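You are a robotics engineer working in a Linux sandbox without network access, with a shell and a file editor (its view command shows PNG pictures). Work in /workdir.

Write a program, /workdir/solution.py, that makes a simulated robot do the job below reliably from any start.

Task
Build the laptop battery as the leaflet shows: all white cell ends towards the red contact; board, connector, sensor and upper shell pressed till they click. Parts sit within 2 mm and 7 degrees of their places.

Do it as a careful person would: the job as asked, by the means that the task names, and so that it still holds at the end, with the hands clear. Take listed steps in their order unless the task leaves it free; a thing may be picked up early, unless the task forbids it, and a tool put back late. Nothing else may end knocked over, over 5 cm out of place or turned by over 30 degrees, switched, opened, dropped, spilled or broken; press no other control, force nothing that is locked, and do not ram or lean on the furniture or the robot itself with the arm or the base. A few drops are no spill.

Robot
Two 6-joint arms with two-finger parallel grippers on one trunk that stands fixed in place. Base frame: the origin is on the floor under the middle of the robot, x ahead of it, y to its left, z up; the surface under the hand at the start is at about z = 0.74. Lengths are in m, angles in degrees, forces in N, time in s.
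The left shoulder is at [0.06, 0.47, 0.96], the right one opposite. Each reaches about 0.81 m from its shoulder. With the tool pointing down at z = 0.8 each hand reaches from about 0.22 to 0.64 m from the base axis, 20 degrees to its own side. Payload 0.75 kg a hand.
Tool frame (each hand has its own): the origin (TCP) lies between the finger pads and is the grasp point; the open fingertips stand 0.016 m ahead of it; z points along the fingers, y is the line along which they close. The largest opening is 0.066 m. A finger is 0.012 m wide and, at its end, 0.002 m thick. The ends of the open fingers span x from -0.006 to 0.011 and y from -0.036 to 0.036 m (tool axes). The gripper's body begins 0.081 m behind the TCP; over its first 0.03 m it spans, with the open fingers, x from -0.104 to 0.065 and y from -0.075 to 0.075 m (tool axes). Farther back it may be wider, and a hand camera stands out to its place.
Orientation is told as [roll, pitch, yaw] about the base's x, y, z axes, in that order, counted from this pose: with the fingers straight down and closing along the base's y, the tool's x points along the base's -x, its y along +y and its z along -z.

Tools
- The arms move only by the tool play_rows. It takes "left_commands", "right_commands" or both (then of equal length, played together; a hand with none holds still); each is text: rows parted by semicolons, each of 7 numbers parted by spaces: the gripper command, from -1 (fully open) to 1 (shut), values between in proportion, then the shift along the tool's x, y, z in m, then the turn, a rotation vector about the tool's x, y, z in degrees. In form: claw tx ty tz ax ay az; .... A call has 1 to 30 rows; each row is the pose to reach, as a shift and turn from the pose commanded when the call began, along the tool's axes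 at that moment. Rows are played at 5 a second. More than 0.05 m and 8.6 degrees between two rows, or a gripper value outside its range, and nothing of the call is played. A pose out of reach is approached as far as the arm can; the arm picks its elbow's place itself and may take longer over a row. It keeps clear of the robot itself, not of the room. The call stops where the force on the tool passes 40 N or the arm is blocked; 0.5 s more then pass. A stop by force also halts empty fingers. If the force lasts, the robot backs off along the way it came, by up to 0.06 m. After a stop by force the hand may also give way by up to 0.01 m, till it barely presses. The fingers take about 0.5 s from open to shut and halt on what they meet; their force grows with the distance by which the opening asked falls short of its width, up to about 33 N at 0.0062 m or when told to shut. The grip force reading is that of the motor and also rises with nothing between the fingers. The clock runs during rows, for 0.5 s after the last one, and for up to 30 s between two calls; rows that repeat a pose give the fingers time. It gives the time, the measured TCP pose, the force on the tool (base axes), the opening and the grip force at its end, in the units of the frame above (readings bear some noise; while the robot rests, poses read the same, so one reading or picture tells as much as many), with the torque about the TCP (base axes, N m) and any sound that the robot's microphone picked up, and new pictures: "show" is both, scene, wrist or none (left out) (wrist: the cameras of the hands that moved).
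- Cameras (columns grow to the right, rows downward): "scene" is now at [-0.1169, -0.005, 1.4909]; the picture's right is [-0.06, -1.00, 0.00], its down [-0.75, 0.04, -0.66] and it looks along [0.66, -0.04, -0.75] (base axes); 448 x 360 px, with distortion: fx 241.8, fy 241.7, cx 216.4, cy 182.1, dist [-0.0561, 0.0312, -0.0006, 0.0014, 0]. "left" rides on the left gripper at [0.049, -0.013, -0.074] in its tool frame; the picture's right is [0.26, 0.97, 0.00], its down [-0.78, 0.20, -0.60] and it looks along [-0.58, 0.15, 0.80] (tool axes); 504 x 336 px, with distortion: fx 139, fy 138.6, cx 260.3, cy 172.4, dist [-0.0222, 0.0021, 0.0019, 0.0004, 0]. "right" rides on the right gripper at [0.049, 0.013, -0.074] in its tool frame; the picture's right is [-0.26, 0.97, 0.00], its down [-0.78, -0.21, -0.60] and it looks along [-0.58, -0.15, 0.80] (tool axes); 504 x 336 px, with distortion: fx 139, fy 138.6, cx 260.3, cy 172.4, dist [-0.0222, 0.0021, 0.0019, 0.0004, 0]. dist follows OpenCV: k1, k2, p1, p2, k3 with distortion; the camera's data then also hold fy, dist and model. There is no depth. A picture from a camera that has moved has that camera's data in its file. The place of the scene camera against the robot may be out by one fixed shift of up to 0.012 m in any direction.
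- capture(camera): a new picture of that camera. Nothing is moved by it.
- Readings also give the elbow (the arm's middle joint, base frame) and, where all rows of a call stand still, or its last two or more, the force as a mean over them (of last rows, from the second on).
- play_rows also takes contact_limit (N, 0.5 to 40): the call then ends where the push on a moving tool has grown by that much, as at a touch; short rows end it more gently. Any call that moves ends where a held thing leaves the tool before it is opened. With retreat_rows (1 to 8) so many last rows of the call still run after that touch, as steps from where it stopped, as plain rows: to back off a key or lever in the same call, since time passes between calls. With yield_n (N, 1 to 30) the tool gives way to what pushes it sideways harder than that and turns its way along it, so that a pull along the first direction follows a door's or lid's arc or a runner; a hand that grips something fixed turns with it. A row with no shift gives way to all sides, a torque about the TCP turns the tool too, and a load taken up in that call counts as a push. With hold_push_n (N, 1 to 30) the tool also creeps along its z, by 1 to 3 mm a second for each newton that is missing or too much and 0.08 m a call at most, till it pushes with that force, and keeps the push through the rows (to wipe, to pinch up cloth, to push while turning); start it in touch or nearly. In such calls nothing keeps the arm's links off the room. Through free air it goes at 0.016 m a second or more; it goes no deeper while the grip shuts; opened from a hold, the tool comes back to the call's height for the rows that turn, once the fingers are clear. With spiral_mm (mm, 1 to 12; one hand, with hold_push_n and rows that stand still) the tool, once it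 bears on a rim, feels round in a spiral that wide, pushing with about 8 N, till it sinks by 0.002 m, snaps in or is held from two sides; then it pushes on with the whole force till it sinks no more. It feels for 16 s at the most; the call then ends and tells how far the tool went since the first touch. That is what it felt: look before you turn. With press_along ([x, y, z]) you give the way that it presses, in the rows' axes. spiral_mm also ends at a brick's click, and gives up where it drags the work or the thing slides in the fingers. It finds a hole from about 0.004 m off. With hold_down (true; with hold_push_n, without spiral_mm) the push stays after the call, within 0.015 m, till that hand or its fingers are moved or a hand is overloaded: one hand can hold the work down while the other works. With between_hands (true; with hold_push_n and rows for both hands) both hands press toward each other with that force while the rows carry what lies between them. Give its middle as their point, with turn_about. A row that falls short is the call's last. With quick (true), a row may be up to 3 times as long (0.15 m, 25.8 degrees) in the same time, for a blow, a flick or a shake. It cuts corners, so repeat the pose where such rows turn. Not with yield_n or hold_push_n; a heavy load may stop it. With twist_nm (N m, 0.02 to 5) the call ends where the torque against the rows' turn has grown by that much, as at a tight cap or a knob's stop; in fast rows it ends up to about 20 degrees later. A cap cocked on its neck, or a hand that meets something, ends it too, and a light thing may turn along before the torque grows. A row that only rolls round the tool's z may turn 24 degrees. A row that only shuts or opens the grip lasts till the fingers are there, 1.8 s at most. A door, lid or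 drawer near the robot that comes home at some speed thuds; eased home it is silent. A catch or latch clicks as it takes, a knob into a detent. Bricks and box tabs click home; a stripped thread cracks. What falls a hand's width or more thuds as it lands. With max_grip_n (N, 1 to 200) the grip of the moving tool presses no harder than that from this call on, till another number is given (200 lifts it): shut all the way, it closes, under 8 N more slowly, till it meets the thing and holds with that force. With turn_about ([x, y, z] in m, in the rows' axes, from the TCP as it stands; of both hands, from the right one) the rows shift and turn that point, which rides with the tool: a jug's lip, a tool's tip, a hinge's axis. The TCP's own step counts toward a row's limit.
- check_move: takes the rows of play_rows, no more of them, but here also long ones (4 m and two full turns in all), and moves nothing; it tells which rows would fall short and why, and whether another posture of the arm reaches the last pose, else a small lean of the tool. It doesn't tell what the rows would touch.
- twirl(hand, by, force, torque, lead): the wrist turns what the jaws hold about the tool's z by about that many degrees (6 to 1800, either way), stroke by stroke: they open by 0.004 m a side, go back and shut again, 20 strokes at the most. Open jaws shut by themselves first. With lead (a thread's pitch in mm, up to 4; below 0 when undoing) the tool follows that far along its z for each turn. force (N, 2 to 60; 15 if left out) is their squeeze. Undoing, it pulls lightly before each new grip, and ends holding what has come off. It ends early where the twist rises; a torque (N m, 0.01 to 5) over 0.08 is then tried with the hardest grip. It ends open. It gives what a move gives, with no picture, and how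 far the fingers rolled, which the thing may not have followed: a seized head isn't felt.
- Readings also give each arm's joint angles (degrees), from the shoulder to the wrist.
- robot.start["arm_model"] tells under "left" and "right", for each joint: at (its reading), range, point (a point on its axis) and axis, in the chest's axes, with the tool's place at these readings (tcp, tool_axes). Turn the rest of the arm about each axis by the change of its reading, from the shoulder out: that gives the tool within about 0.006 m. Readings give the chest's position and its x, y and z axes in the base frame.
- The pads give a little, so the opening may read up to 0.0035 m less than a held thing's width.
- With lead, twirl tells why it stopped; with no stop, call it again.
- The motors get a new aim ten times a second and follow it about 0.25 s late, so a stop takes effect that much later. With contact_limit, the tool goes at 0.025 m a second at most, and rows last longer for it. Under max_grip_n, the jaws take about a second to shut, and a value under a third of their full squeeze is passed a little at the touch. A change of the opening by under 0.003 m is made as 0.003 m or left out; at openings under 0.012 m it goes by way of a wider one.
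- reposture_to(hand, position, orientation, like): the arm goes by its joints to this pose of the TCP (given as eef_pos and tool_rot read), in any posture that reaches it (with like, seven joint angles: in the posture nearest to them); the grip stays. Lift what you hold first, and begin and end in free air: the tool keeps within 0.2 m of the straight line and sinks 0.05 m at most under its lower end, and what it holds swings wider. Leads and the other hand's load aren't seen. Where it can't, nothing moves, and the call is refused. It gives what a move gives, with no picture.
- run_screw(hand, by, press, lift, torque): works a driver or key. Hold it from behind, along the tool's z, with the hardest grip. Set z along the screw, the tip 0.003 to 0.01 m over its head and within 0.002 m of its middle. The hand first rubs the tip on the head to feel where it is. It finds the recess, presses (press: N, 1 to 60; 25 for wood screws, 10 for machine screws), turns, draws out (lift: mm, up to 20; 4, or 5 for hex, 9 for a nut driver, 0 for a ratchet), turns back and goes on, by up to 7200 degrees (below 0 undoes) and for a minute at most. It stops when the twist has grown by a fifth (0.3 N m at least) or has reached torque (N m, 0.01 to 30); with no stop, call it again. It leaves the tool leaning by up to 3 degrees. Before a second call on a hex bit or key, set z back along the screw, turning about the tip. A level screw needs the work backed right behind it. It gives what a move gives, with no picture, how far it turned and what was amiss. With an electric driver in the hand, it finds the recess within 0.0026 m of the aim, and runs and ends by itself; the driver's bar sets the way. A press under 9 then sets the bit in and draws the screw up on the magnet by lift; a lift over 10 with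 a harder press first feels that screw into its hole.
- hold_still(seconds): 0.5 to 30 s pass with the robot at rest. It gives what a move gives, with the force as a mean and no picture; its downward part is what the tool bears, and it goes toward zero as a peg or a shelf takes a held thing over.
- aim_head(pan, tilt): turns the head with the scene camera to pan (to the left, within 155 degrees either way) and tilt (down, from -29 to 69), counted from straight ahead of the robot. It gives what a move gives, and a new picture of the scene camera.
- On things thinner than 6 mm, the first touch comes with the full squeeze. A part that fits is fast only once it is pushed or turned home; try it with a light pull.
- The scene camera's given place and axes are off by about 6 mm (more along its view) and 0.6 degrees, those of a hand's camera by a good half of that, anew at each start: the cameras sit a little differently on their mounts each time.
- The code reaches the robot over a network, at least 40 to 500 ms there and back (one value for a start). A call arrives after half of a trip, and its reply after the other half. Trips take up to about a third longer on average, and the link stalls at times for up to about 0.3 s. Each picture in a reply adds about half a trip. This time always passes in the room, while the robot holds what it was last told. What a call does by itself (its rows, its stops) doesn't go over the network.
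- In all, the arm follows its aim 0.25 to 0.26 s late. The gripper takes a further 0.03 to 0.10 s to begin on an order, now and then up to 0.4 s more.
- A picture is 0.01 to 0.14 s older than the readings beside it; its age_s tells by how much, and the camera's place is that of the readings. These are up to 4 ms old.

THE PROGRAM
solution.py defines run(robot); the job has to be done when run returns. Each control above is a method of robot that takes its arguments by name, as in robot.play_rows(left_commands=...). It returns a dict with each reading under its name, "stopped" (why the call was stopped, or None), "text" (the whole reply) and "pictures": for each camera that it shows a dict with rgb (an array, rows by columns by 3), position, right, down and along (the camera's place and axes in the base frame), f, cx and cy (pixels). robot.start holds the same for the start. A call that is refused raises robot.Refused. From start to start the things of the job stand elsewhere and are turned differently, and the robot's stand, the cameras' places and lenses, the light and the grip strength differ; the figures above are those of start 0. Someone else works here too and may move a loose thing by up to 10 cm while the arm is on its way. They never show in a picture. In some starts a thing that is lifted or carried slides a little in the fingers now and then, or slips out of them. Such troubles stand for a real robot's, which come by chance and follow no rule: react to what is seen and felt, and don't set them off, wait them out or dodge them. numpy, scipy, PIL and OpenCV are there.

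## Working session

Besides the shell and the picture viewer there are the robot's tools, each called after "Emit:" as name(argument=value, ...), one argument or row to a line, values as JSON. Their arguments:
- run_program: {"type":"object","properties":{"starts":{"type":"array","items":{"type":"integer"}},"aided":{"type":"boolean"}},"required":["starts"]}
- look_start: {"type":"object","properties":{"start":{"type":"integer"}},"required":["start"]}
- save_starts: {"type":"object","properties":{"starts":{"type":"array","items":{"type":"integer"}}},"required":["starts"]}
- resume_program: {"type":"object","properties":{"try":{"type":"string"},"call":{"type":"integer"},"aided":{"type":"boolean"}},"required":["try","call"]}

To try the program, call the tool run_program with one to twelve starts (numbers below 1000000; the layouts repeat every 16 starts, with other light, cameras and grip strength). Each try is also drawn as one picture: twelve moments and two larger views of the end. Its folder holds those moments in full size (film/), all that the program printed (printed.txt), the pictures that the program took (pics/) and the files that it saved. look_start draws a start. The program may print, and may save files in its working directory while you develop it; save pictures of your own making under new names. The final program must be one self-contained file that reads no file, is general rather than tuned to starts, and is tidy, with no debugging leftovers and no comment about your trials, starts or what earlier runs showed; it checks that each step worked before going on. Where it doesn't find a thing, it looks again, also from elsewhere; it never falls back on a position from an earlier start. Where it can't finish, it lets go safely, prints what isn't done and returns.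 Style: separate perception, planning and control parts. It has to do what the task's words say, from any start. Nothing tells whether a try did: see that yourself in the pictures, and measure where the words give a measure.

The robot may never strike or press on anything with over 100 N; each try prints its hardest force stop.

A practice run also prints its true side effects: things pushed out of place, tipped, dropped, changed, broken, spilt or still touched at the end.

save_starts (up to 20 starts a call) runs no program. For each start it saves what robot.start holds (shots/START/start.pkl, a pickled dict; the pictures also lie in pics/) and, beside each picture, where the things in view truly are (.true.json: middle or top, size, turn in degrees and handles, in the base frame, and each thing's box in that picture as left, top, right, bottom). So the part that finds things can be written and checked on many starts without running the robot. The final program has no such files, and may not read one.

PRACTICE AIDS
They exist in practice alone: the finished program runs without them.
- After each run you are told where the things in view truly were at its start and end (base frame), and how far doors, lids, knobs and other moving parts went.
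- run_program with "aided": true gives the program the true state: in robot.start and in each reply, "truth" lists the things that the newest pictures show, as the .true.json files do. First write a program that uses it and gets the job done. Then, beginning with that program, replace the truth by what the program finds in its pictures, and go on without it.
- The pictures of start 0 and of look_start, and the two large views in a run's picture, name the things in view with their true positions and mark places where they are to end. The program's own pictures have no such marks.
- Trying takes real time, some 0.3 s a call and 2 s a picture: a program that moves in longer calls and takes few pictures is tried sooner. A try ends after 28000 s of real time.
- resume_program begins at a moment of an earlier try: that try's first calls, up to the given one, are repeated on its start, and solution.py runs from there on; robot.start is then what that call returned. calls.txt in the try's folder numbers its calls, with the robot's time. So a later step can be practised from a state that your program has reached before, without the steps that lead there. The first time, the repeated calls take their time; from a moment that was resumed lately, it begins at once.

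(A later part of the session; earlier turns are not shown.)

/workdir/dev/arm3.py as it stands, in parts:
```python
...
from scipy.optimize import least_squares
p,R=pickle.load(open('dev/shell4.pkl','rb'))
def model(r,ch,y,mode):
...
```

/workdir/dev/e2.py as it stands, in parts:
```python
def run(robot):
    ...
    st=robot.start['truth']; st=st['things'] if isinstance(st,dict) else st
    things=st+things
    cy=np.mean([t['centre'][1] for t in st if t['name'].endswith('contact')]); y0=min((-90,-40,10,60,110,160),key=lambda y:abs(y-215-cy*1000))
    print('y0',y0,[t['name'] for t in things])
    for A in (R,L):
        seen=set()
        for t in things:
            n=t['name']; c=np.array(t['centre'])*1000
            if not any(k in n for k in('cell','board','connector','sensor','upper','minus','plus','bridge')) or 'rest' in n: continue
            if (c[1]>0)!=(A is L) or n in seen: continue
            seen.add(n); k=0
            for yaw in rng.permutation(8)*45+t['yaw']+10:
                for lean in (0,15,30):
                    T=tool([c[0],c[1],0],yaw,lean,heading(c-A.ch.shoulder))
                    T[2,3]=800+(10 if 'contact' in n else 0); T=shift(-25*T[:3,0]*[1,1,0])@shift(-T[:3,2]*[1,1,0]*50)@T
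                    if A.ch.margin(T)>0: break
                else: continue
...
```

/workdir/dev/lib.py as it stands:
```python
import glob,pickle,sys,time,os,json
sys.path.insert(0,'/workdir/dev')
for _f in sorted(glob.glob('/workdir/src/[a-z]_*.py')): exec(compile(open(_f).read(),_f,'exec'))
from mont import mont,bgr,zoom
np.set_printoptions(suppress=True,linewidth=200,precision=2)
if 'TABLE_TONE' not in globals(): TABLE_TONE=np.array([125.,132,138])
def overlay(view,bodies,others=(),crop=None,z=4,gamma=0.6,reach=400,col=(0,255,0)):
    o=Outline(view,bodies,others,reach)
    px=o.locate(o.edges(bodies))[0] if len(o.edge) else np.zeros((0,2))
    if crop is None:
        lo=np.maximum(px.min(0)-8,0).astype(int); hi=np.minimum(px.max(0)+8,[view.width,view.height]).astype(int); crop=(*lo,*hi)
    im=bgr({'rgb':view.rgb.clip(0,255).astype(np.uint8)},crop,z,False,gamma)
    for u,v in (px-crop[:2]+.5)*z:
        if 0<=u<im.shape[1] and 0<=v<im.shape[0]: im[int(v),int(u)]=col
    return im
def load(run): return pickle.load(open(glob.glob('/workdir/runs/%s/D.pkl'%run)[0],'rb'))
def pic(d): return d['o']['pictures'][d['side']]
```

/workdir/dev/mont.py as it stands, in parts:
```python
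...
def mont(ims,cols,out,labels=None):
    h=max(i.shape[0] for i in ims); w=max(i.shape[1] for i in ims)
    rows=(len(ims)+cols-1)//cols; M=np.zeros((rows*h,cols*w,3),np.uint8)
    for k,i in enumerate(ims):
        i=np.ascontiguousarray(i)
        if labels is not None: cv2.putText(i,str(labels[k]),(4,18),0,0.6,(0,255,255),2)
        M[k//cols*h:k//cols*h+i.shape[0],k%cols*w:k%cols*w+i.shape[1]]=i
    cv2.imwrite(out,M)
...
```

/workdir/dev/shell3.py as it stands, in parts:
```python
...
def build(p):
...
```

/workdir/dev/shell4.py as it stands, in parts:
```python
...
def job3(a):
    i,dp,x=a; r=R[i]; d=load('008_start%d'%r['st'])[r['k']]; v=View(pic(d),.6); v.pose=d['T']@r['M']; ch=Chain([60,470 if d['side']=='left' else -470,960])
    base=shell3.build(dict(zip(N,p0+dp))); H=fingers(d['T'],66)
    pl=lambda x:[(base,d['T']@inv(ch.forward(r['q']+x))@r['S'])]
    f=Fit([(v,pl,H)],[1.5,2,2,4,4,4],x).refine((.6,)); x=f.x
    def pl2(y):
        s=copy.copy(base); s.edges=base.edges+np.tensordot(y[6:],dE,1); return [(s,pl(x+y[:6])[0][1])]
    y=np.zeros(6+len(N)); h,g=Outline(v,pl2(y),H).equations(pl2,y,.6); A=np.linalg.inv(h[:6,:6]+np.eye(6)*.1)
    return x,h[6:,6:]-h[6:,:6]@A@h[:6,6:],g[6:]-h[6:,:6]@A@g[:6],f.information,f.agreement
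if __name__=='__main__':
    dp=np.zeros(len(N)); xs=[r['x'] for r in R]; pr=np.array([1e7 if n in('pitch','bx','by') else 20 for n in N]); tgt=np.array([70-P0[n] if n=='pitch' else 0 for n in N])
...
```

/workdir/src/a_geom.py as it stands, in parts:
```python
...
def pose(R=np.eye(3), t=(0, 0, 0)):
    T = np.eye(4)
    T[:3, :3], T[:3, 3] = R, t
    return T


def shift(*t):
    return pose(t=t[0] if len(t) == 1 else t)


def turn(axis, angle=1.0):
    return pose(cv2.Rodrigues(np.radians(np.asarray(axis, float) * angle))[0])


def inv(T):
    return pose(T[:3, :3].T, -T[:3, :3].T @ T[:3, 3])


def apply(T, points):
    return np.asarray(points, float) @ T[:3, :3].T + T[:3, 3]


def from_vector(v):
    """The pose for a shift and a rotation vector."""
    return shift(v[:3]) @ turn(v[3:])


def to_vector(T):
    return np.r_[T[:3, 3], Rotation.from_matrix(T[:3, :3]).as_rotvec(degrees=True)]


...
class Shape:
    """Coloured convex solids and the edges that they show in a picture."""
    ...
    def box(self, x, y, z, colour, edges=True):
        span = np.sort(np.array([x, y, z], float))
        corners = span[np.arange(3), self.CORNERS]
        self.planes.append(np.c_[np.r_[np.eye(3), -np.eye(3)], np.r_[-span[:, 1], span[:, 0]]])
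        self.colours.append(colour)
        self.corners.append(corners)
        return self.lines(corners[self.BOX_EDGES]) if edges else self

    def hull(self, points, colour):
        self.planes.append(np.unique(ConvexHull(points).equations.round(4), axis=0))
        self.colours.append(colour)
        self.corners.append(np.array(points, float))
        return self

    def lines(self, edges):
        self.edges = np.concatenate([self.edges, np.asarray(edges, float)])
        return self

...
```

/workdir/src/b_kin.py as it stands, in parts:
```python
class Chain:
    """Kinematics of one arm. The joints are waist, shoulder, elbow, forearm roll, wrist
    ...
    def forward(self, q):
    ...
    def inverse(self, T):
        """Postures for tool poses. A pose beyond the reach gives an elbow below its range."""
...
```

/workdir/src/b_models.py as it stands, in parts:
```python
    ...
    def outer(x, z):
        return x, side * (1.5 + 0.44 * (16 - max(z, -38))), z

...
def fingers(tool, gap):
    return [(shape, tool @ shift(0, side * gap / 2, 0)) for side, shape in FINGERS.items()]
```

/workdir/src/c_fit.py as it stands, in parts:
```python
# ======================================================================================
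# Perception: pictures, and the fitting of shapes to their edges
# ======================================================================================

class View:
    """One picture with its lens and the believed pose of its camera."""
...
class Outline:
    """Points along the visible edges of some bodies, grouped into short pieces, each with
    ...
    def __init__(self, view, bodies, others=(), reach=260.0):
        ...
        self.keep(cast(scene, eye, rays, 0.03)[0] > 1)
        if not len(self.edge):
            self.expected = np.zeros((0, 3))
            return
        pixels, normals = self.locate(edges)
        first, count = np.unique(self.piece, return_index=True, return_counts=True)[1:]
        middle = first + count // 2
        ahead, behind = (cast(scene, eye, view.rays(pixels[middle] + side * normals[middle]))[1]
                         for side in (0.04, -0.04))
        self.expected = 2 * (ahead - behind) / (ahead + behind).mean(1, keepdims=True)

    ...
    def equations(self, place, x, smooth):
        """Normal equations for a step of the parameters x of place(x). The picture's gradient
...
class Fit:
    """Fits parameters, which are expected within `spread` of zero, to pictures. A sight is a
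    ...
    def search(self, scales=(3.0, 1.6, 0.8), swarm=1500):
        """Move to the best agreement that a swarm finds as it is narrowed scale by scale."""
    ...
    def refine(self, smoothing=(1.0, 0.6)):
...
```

```bash
cd /workdir; git init -q 2>/dev/null; mv src/b_kin.py src/e_kin.py; sed -i 's/for side in (0.04, -0.04))/for side in (0.15, -0.15))/' src/c_fit.py
python3 - <<'EOF'
s=open('src/e_kin.py').read()
s='''# ======================================================================================
# Kinematics, and where the tool truly is
# ======================================================================================

'''+s+'''

class Calibration:
    """A Kalman filter for how the true tool pose differs from the read one: joint offsets, a
    shift of the shoulder and of the tool, sag, and a rest that holds only near one posture."""

    LASTING = np.array([1.0, 0.4, 0.5, 3.0, 2.5, 2.5, 5.0, 4.0, 2.0, 1.0, 0.7, 1.0, 0.4, 0.4, 0.5])
    LOCAL = np.array([0.7, 0.7, 0.7, 0.3, 0.3, 0.3])

    def __init__(self, chain):
        self.chain, self.q = chain, np.zeros(6)
        self.x = np.zeros(21)
        self.P = np.diag(np.r_[self.LASTING, self.LOCAL] ** 2)

    def tool(self, q, x=None):
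        x = self.x if x is None else x
        fore, hand = np.sin(np.radians([q[1] + q[2], q[1] + q[2] + q[4]]))
        load = np.array([0, 0.6 * (np.sin(np.radians(q[1])) + fore) - 1, fore - 1, 0, hand, 0])
        sag = load * x[[12, 12, 13, 13, 14, 14]]
        return shift(x[6:9]) @ self.chain.forward(q + x[:6] + sag) @ shift(x[9:12]) @ from_vector(x[15:])

    def posture(self, T):
        """The joint readings at which the tool truly has that pose."""
        read = T
        for _ in range(4):
            q = self.chain.inverse(read)
            read = self.chain.forward(q) @ inv(self.tool(q)) @ T
        return self.chain.inverse(read)

    def move_to(self, q):
        keep = np.r_[np.ones(15), np.full(6, np.exp(-np.linalg.norm((q - self.q) / [20, 20, 30, 60, 60, 90])))]
        self.q, self.x = q, self.x * keep
        self.P = self.P * np.outer(keep, keep) + np.diag(np.r_[np.zeros(15), self.LOCAL ** 2] * (1 - keep ** 2))

    def jacobian(self):
        back = inv(self.tool(self.q))
        return np.array([to_vector(back @ self.tool(self.q, self.x + 0.01 * e)) for e in np.eye(21)]).T * 100

    def doubt(self):
        """A matrix that turns six unit normal numbers into an error of the tool pose."""
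        J = self.jacobian()
        return np.linalg.cholesky(J @ self.P @ J.T + np.eye(6) * 0.02 ** 2)

    def learn(self, found, covariance):
        """Take in what a picture told about those six numbers."""
        gain = self.P @ self.jacobian().T @ np.linalg.inv(self.doubt()).T
        self.x = self.x + gain @ found
        self.P = self.P - gain @ (np.eye(6) - covariance) @ gain.T
'''
open('src/e_kin.py','w').write(s)
s=open('src/a_geom.py').read()
s+='''

class Rod(Shape):
    """A round bar along y, in lengths of different colours."""

    SIDES = 24

    def __init__(self, radius, ends, colours):
        super().__init__()
        angles = np.arange(self.SIDES) * 2 * np.pi / self.SIDES
        ring = 1.005 * radius * np.c_[np.cos(angles), np.zeros(self.SIDES), np.sin(angles)]
        self.rings = [ring + y * Y for y in ends]
        for first, second, colour in zip(self.rings, self.rings[1:], colours):
            self.hull(np.r_[first, second], colour)
        for ring in self.rings:
            self.lines(np.stack([ring, np.roll(ring, 1, 0)], 1))

    def outline(self, eye):
        across = self.rings[0][:, ::2] - eye[::2]
        bearing = (across[:, 0] * eye[2] - across[:, 1] * eye[0]) / np.linalg.norm(across, axis=1)
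        return np.r_[self.edges, [(first[k], second[k]) for k in (bearing.argmin(), bearing.argmax())
                                  for first, second in zip(self.rings, self.rings[1:])]]
'''
s=s.replace('''    def lines(self, edges):''','''    def patch(self, x, y, z, colour):
        """A flat mark on a face; the span across the face is a single number."""
        spans = [np.array(s, float) if np.ndim(s) else s + np.array([-0.01, 0.01]) for s in (x, y, z)]
        edges = Shape().box(*spans, colour).edges
        flat = [np.ndim(s) for s in (x, y, z)].index(0)
        return self.box(*spans, colour, False).lines(edges[(edges[:, :, flat] == spans[flat][0]).all(1)])

    def lines(self, edges):''')
open('src/a_geom.py','w').write(s)
EOF
cat > dev/parts1.py <<'EOF'
from lib import *
import shell3
from multiprocessing import Pool
SP,R=pickle.load(open('dev/shell4.pkl','rb')); SH=shell3.build(SP)
def calib(st,side):
    G=[r for r in R if (r['st'],r['side'])==(st,side)]; cal=Calibration(Chain([60,470 if side=='left' else -470,960]))
    for r in G:
        cal.move_to(r['q']); L=cal.doubt(); T=cal.tool(r['q']); ch=cal.chain; q=r['q']+r['x']
        Jq=np.array([to_vector(inv(ch.forward(q))@ch.forward(q+.01*e)) for e in np.eye(6)]).T*100
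        Cm=Jq@np.linalg.inv(r['H']+.01*np.eye(6))@Jq.T*4+np.eye(6)*.05**2; Li=np.linalg.inv(L); I=np.linalg.inv(Li@Cm@Li.T); C=np.linalg.inv(I+np.eye(6))
        z=Li@to_vector(inv(T)@r['true']); cal.learn(C@I@z,C)
    return cal,G[0]['M']
def views(st,tag):
    out=[]
    for d in load('008_start%d'%st):
        if d['tag']==tag:
            cal,M=calib(st,d['side']); q=cal.chain.inverse(d['T']); cal.move_to(q); v=View(pic(d),.6); v.tool=cal.tool(q); v.pose=v.tool@M; v.gap=d['gap']; out.append(v)
    return out
def truth(st,name):
    return [t for f in glob.glob(f'/workdir/shots/{st}/pics/*.true.json') for t in json.load(open(f))['things'] if t['name']==name]
def board(g):
    s=Shape().box((-g.t,g.t),(-g.L,g.L),(g.rz,g.top),(205,175,55)).box((-3,3),(-g.L,g.L),(g.bot,g.rz),(70,68,66))
    for y in(-g.cp,0,g.cp):
        for k in(-1,1): s.patch(k*g.t,(y-g.cw,y+g.cw),(g.c0,g.c1),(80,78,75))
    return s
def conn(g): return Shape().box((-g.t,g.t),(-g.L,g.L),(-g.h,g.h),(80,115,195))
def sensor(g):
    s=Shape().box((-g.t,g.t),(-g.L,g.L),(-g.h,g.h),(230,130,60))
    for k in(-1,1): s.patch(k*g.t,(-g.w,g.w),(g.p0,g.p1),(190,185,180))
    return s
def cell(g): return Rod(g.r,(-g.L,g.w,g.L),(WHITE,(65,155,90)))
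def upper(g): return Shape().box((-28,28),(-112,112),(-7.5,7.5),(118,118,120)).patch((g.l0,g.l1),(g.m0,g.m1),7.5,(235,230,225)).patch((g.w0,g.w1),(g.v0,g.v1),7.5,(45,45,45))
def contact(c):
    def f(g):
        s=Shape().box((-g.L,g.L),(-g.t,g.t),(-9,9),c)
        for k in(-1,1): s.patch((-g.w,g.w),k*g.t,(g.p0,g.p1),(190,150,150))
        return s
    return f
FLAT=turn(Y,90)
K={'control board':(board,dict(t=2.1,L=50,rz=-4.5,top=9,bot=-9,cp=31,cw=7,c0=-3,c1=5),FLAT),'connector':(conn,dict(t=3,L=17,h=12),FLAT),'heat sensor':(sensor,dict(t=3,L=8,h=9,w=5,p0=-2,p1=6),FLAT),
 'battery cell':(cell,dict(r=9,L=32.5,w=-24),np.eye(4)),'upper battery shell':(upper,dict(l0=-20,l1=20,m0=-35,m1=95,w0=18,w1=25,v0=-72,v1=-38),np.eye(4)),
 'plus contact':(contact(RED),dict(L=20,t=2,w=17,p0=-7,p1=6),np.eye(4)),'bridge contact':(contact(WHITE),dict(L=20,t=2,w=17,p0=-7,p1=6),np.eye(4))}
def one(name):
    fn,P,base=K[name]; N=list(P); p0=np.array(list(P.values()),float); mk=lambda d:fn(type('P',(),dict(zip(N,p0+d)))); S=[]; sh=mk(0*p0)
    for st in(1,6,8):
        for v in views(st,name):
            t=min(truth(st,name),key=lambda t:np.linalg.norm(np.array(t['centre'])*1000-apply(v.tool,[25,0,60]))); best=None; H=fingers(v.tool,v.gap)
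            for k in range(4):
                T=shift(np.array(t['centre'])*1000)@turn(Z,t['yaw']+90*k)
                f=Fit([(v,lambda x:[(sh,T@from_vector(x)@base)],H)],[2,2,1.5,2,2,2] if 'cell' not in name else [2,2,2,5,1,2]).search(swarm=300).refine()
                if best is None or f.agreement>best[0]: best=(f.agreement,T@from_vector(f.x),k,f.x)
            S.append([v,best[1],H,best[0],st,best[2],best[3]])
    print(name,[(s[4],s[5],round(s[3],2)) for s in S],'\n rms',np.sqrt(np.mean([s[6]**2 for s in S],0)),np.mean([s[6] for s in S],0))
    d=np.zeros(len(N)); pr=np.array([300 if n in('L','t') else 1 for n in N])
    for it in range(7):
        Hs=np.diag(pr*1.); g=-pr*d; st=[]
        for s in S:
            v,T,H=s[:3]; pl=lambda y:[(mk(d+y[6:]),T@from_vector(y[:6])@base)]; y=np.zeros(6+len(N))
            h,gg=Outline(v,pl(y),H).equations(pl,y,1.5 if it<3 else .6); A=np.linalg.inv(h[:6,:6]+np.diag([1,1,4,2,2,1])*8); Hs+=h[6:,6:]-h[6:,:6]@A@h[:6,6:]; g+=gg[6:]-h[6:,:6]@A@gg[:6]; st.append((A,h[:6,6:],gg[:6]))
        step=np.linalg.solve(Hs,g); d+=step
        for s,(A,h,gg) in zip(S,st): s[1]=s[1]@from_vector(A@(gg-h@step))
    print(name,dict(zip(N,(p0+d).round(2).tolist())))
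    return [cv2.resize(i,None,fx=min(360/max(i.shape[:2]),1),fy=min(360/max(i.shape[:2]),1),interpolation=cv2.INTER_AREA) for i in [overlay(s[0],[(mk(d),s[1]@base)],s[2],z=6 if 'upper' not in name else 1,col=(255,0,255),gamma=.8) for s in S[::len(S)//3][:3]]]
if __name__=='__main__': mont(sum(Pool(2).map(one,K,1),[]),6,'v/a.png')
EOF
time dev/py dev/parts1.py
```

```text
connector [(1, 3, 0.48), (1, 3, 0.5), (1, 3, 0.45), (6, 3, 0.44), (6, 1, 0.3), (6, 3, 0.48), (8, 1, 0.4), (8, 3, 0.34), (8, 1, 0.3)] 
 rms [0.61 1.13 0.61 0.85 0.67 0.19] [ 0.24  0.42 -0.16  0.27 -0.34 -0.14]
connector {'t': 3.0, 'L': 16.99, 'h': 12.0}
heat sensor [(1, 3, 0.51), (1, 3, 0.42), (1, 3, 0.35), (6, 3, 0.48), (6, 3, 0.4), (6, 3, 0.4), (8, 3, 0.52), (8, 3, 0.49), (8, 3, 0.43)] 
 rms [0.48 0.95 1.4  0.74 0.39 0.15] [-0.07 -0.83  1.37  0.11  0.02 -0.03]
heat sensor {'t': 3.0, 'L': 8.05, 'h': 9.3, 'w': 4.89, 'p0': -2.44, 'p1': 5.59}
upper battery shell [(1, 1, 0.57), (1, 1, 0.38), (1, 1, 0.59), (6, 1, 0.22), (6, 1, 0.52), (6, 1, 0.41), (8, 1, 0.3), (8, 1, 0.3), (8, 1, 0.5)] 
 rms [2.82 2.21 2.54 2.85 1.6  0.98] [-1.04  0.47  0.06 -1.01  0.42  0.44]
upper battery shell {'l0': -19.99, 'l1': 19.27, 'm0': -35.98, 'm1': 95.15, 'w0': 17.8, 'w1': 25.31, 'v0': -72.23, 'v1': -37.75}
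control board [(1, 3, 0.34), (1, 3, 0.36), (1, 3, 0.59), (6, 3, 0.28), (6, 3, 0.55), (6, 3, 0.57), (8, 1, 0.37), (8, 3, 0.44), (8, 1, 0.33)] 
 rms [2.13 0.63 1.87 0.75 2.36 0.38] [-0.36 -0.4   1.57 -0.16  0.03 -0.17]
control board {'t': 2.0, 'L': 49.85, 'rz': -4.55, 'top': 8.84, 'bot': -9.69, 'cp': 31.84, 'cw': 7.01, 'c0': -2.72, 'c1': 5.85}
battery cell [(1, 1, 0.37), (1, 3, 0.23), (6, 1, 0.34), (6, 1, 0.24), (8, 1, 0.31), (8, 1, 0.15), (8, 1, 0.31), (8, 1, 0.28)] 
 rms [5.18 1.02 1.27 2.67 0.05 0.85] [ 3.14  0.61 -0.63 -1.28  0.02 -0.16]
battery cell {'r': 8.87, 'L': 32.53, 'w': -23.73}
plus contact [(1, 3, 0.32), (1, 3, 0.16), (6, 1, 0.25), (6, 1, 0.29), (8, 3, 0.25), (8, 1, 0.27)] 
 rms [1.02 1.08 0.5  0.88 0.21 0.3 ] [-0.66  0.09  0.47 -0.41 -0.12 -0.04]
plus contact {'L': 20.01, 't': 2.02, 'w': 16.96, 'p0': -6.77, 'p1': 5.4}
bridge contact [(1, 1, 0.44), (1, 3, 0.47), (6, 1, 0.45), (6, 1, 0.36), (8, 1, 0.27), (8, 1, 0.4)] 
 rms [0.83 1.03 0.9  0.89 0.32 0.25] [-0.52 -0.13  0.89 -0.15  0.23  0.05]
bridge contact {'L': 20.02, 't': 2.07, 'w': 16.41, 'p0': -6.82, 'p1': 5.06}
real	0m23.348s
user	0m41.147s
sys	0m2.033s
```

View /workdir/v/a.png

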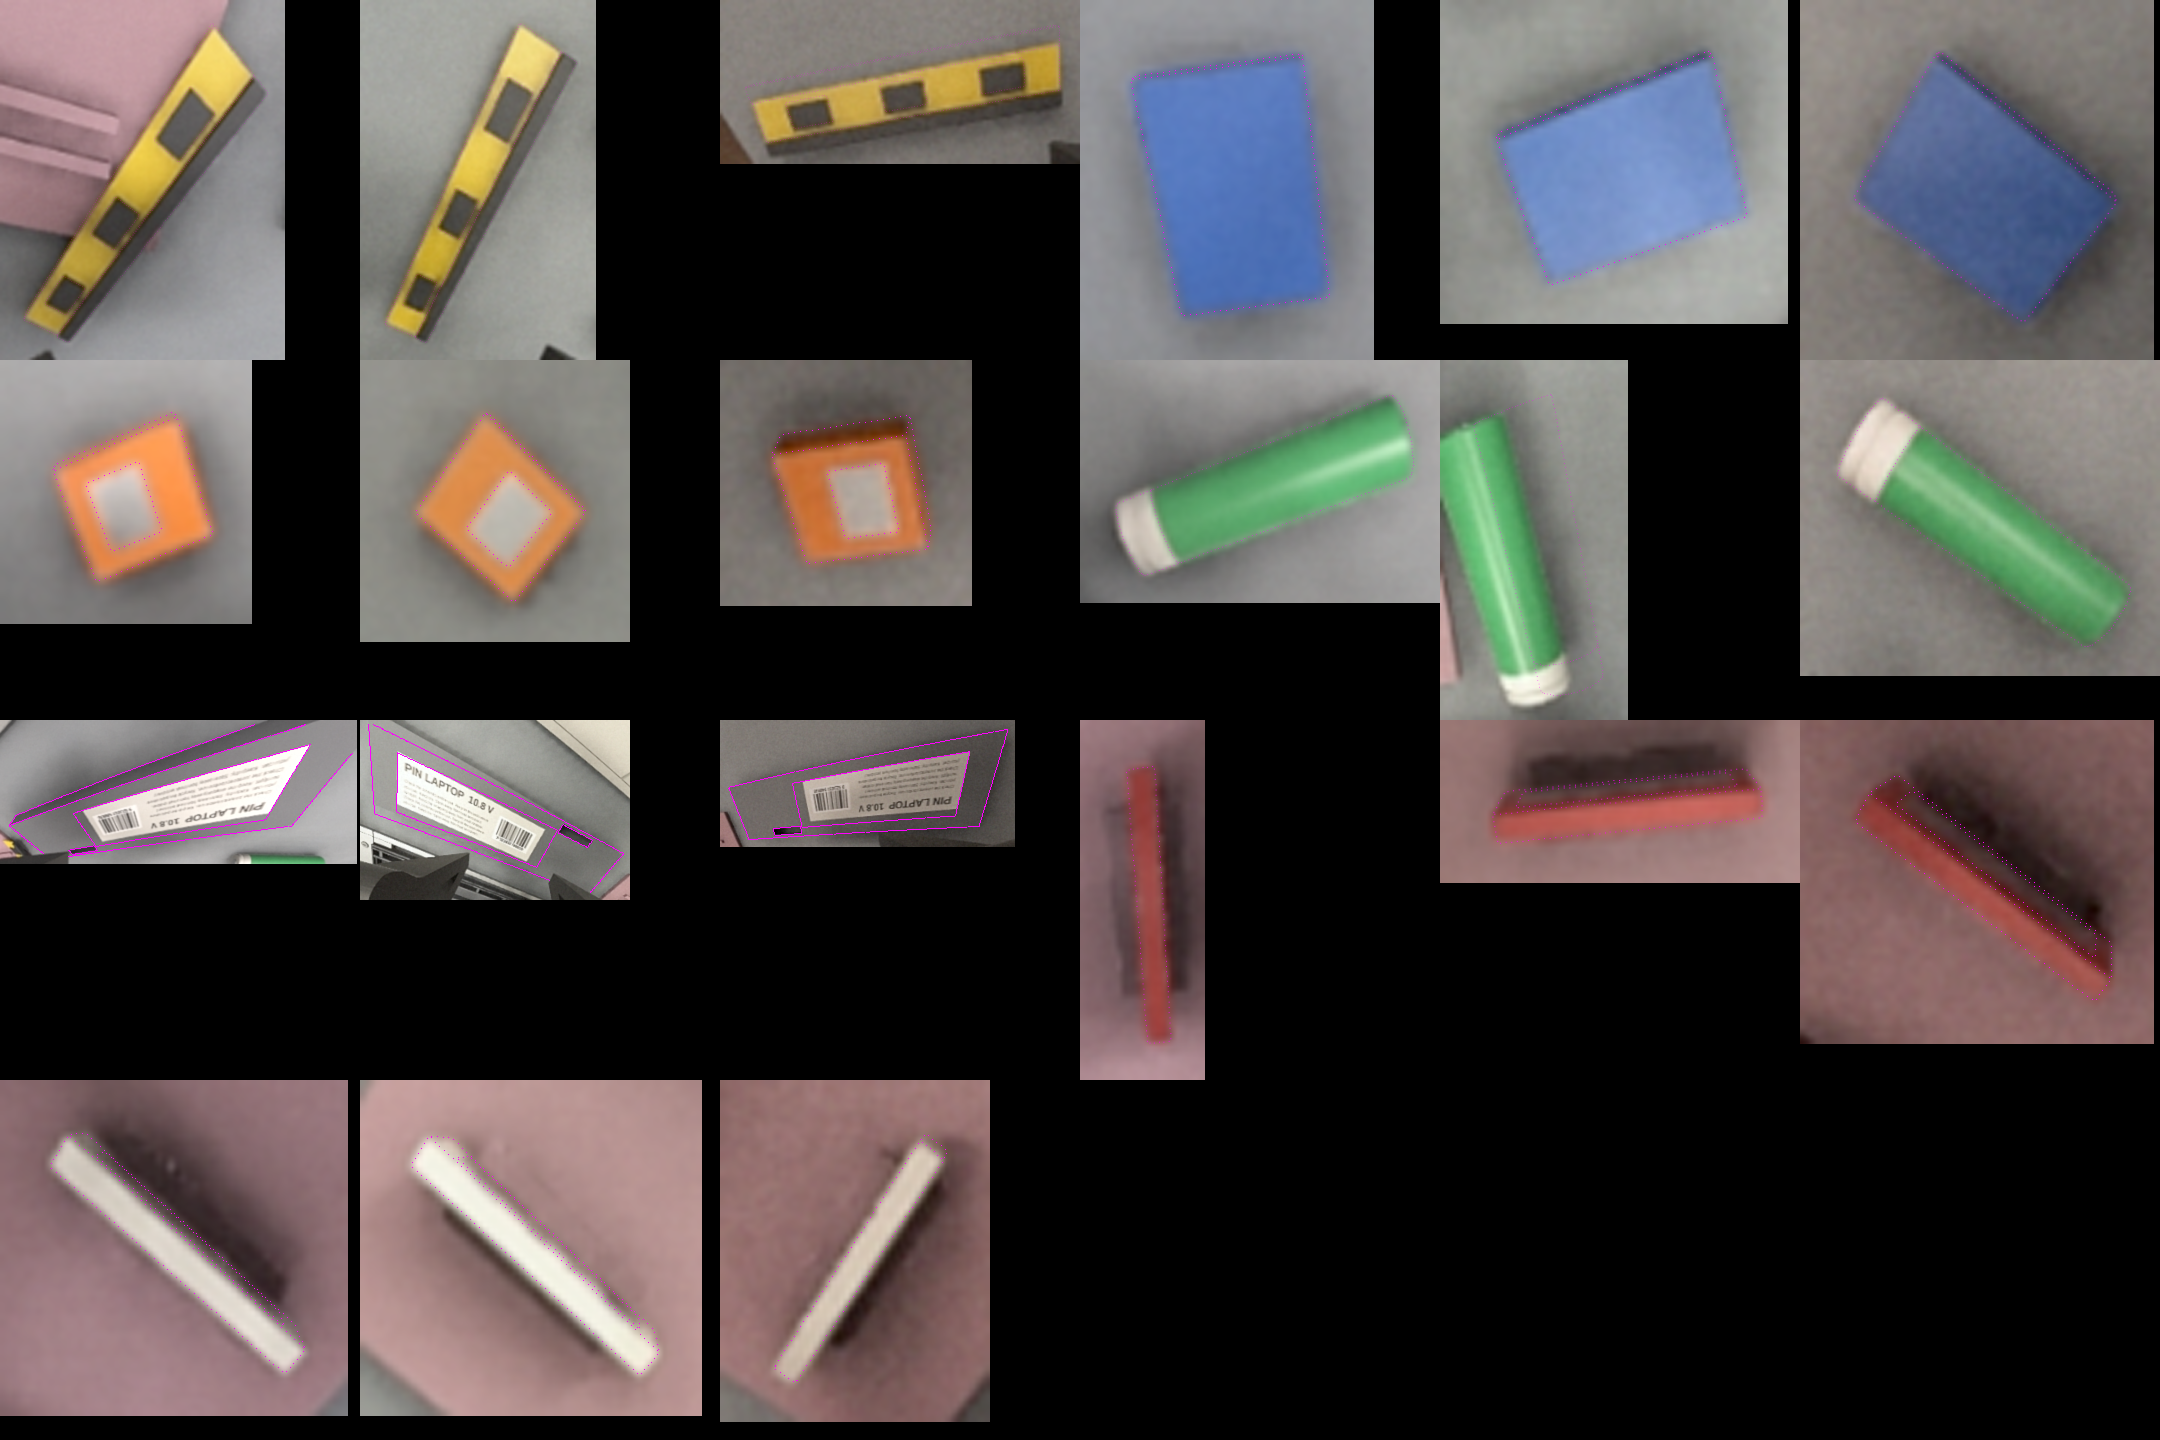

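```bash
cd /workdir; sed -i 's/l0=-20,l1=20,m0=-35,m1=95/l0=-17.5,l1=17.5,m0=-27,m1=95/' dev/parts1.py; cat > /tmp/a.py <<'EOF'
from parts1 import *
one('upper battery shell')
from collections import defaultdict
Y0=[-40,60,-90,60,160,10,110,10,-40,-90,60,60,-40,-40,110,60]
A=defaultdict(list)
for s in range(16):
    th={}
    for f in glob.glob(f'/workdir/shots/{s}/pics/*.true.json'):
        for t in json.load(open(f))['things']: th[(t['name'],tuple(t['centre']))]=t
    for (n,c),t in th.items():
        if not any(k in n for k in('contact','battery','board','connector','sensor')): A[n].append((s,round(c[0]*1000),round(c[1]*1000-Y0[s]),t.get('size'),t.get('foot_top_z')))
for n,a in A.items(): print(n,len(a),sorted({(x[1],x[2]) for x in a})[:6],a[0][3],a[0][4])
ims=[]
for st in (1,6,8):
    D=load('008_start%d'%st); ims.append(bgr([pic(d) for d in D if d['tag']=='scene'][0],(40,90,440,270),4,False))
mont(ims[:2],1,'v/a.png')
EOF
dev/py /tmp/a.py
```

```text
upper battery shell [(1, 1, 0.47), (1, 1, 0.58), (1, 1, 0.49), (6, 1, 0.49), (6, 1, 0.45), (6, 1, 0.57), (8, 1, 0.53), (8, 1, 0.5), (8, 1, 0.53)] 
 rms [2.72 1.79 3.29 2.18 1.07 0.59] [-0.89  0.89 -1.   -1.64  0.11 -0.14]
upper battery shell {'l0': -19.52, 'l1': 15.09, 'm0': -26.58, 'm1': 94.67, 'w0': 18.43, 'w1': 25.91, 'v0': -73.01, 'v1': -38.67}
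wide red plug 2 [(450, -320), (500, -270)] [0.017, 0.009, 0.043] [0.74, 0.749]
red lead 6 [(352, -345), (402, -345), (402, -295)] None None
cell rest 10 [(409, 208), (448, 210), (453, 220), (467, 214)] [0.09, 0.25, 0.01] [0.74, 0.75]
```

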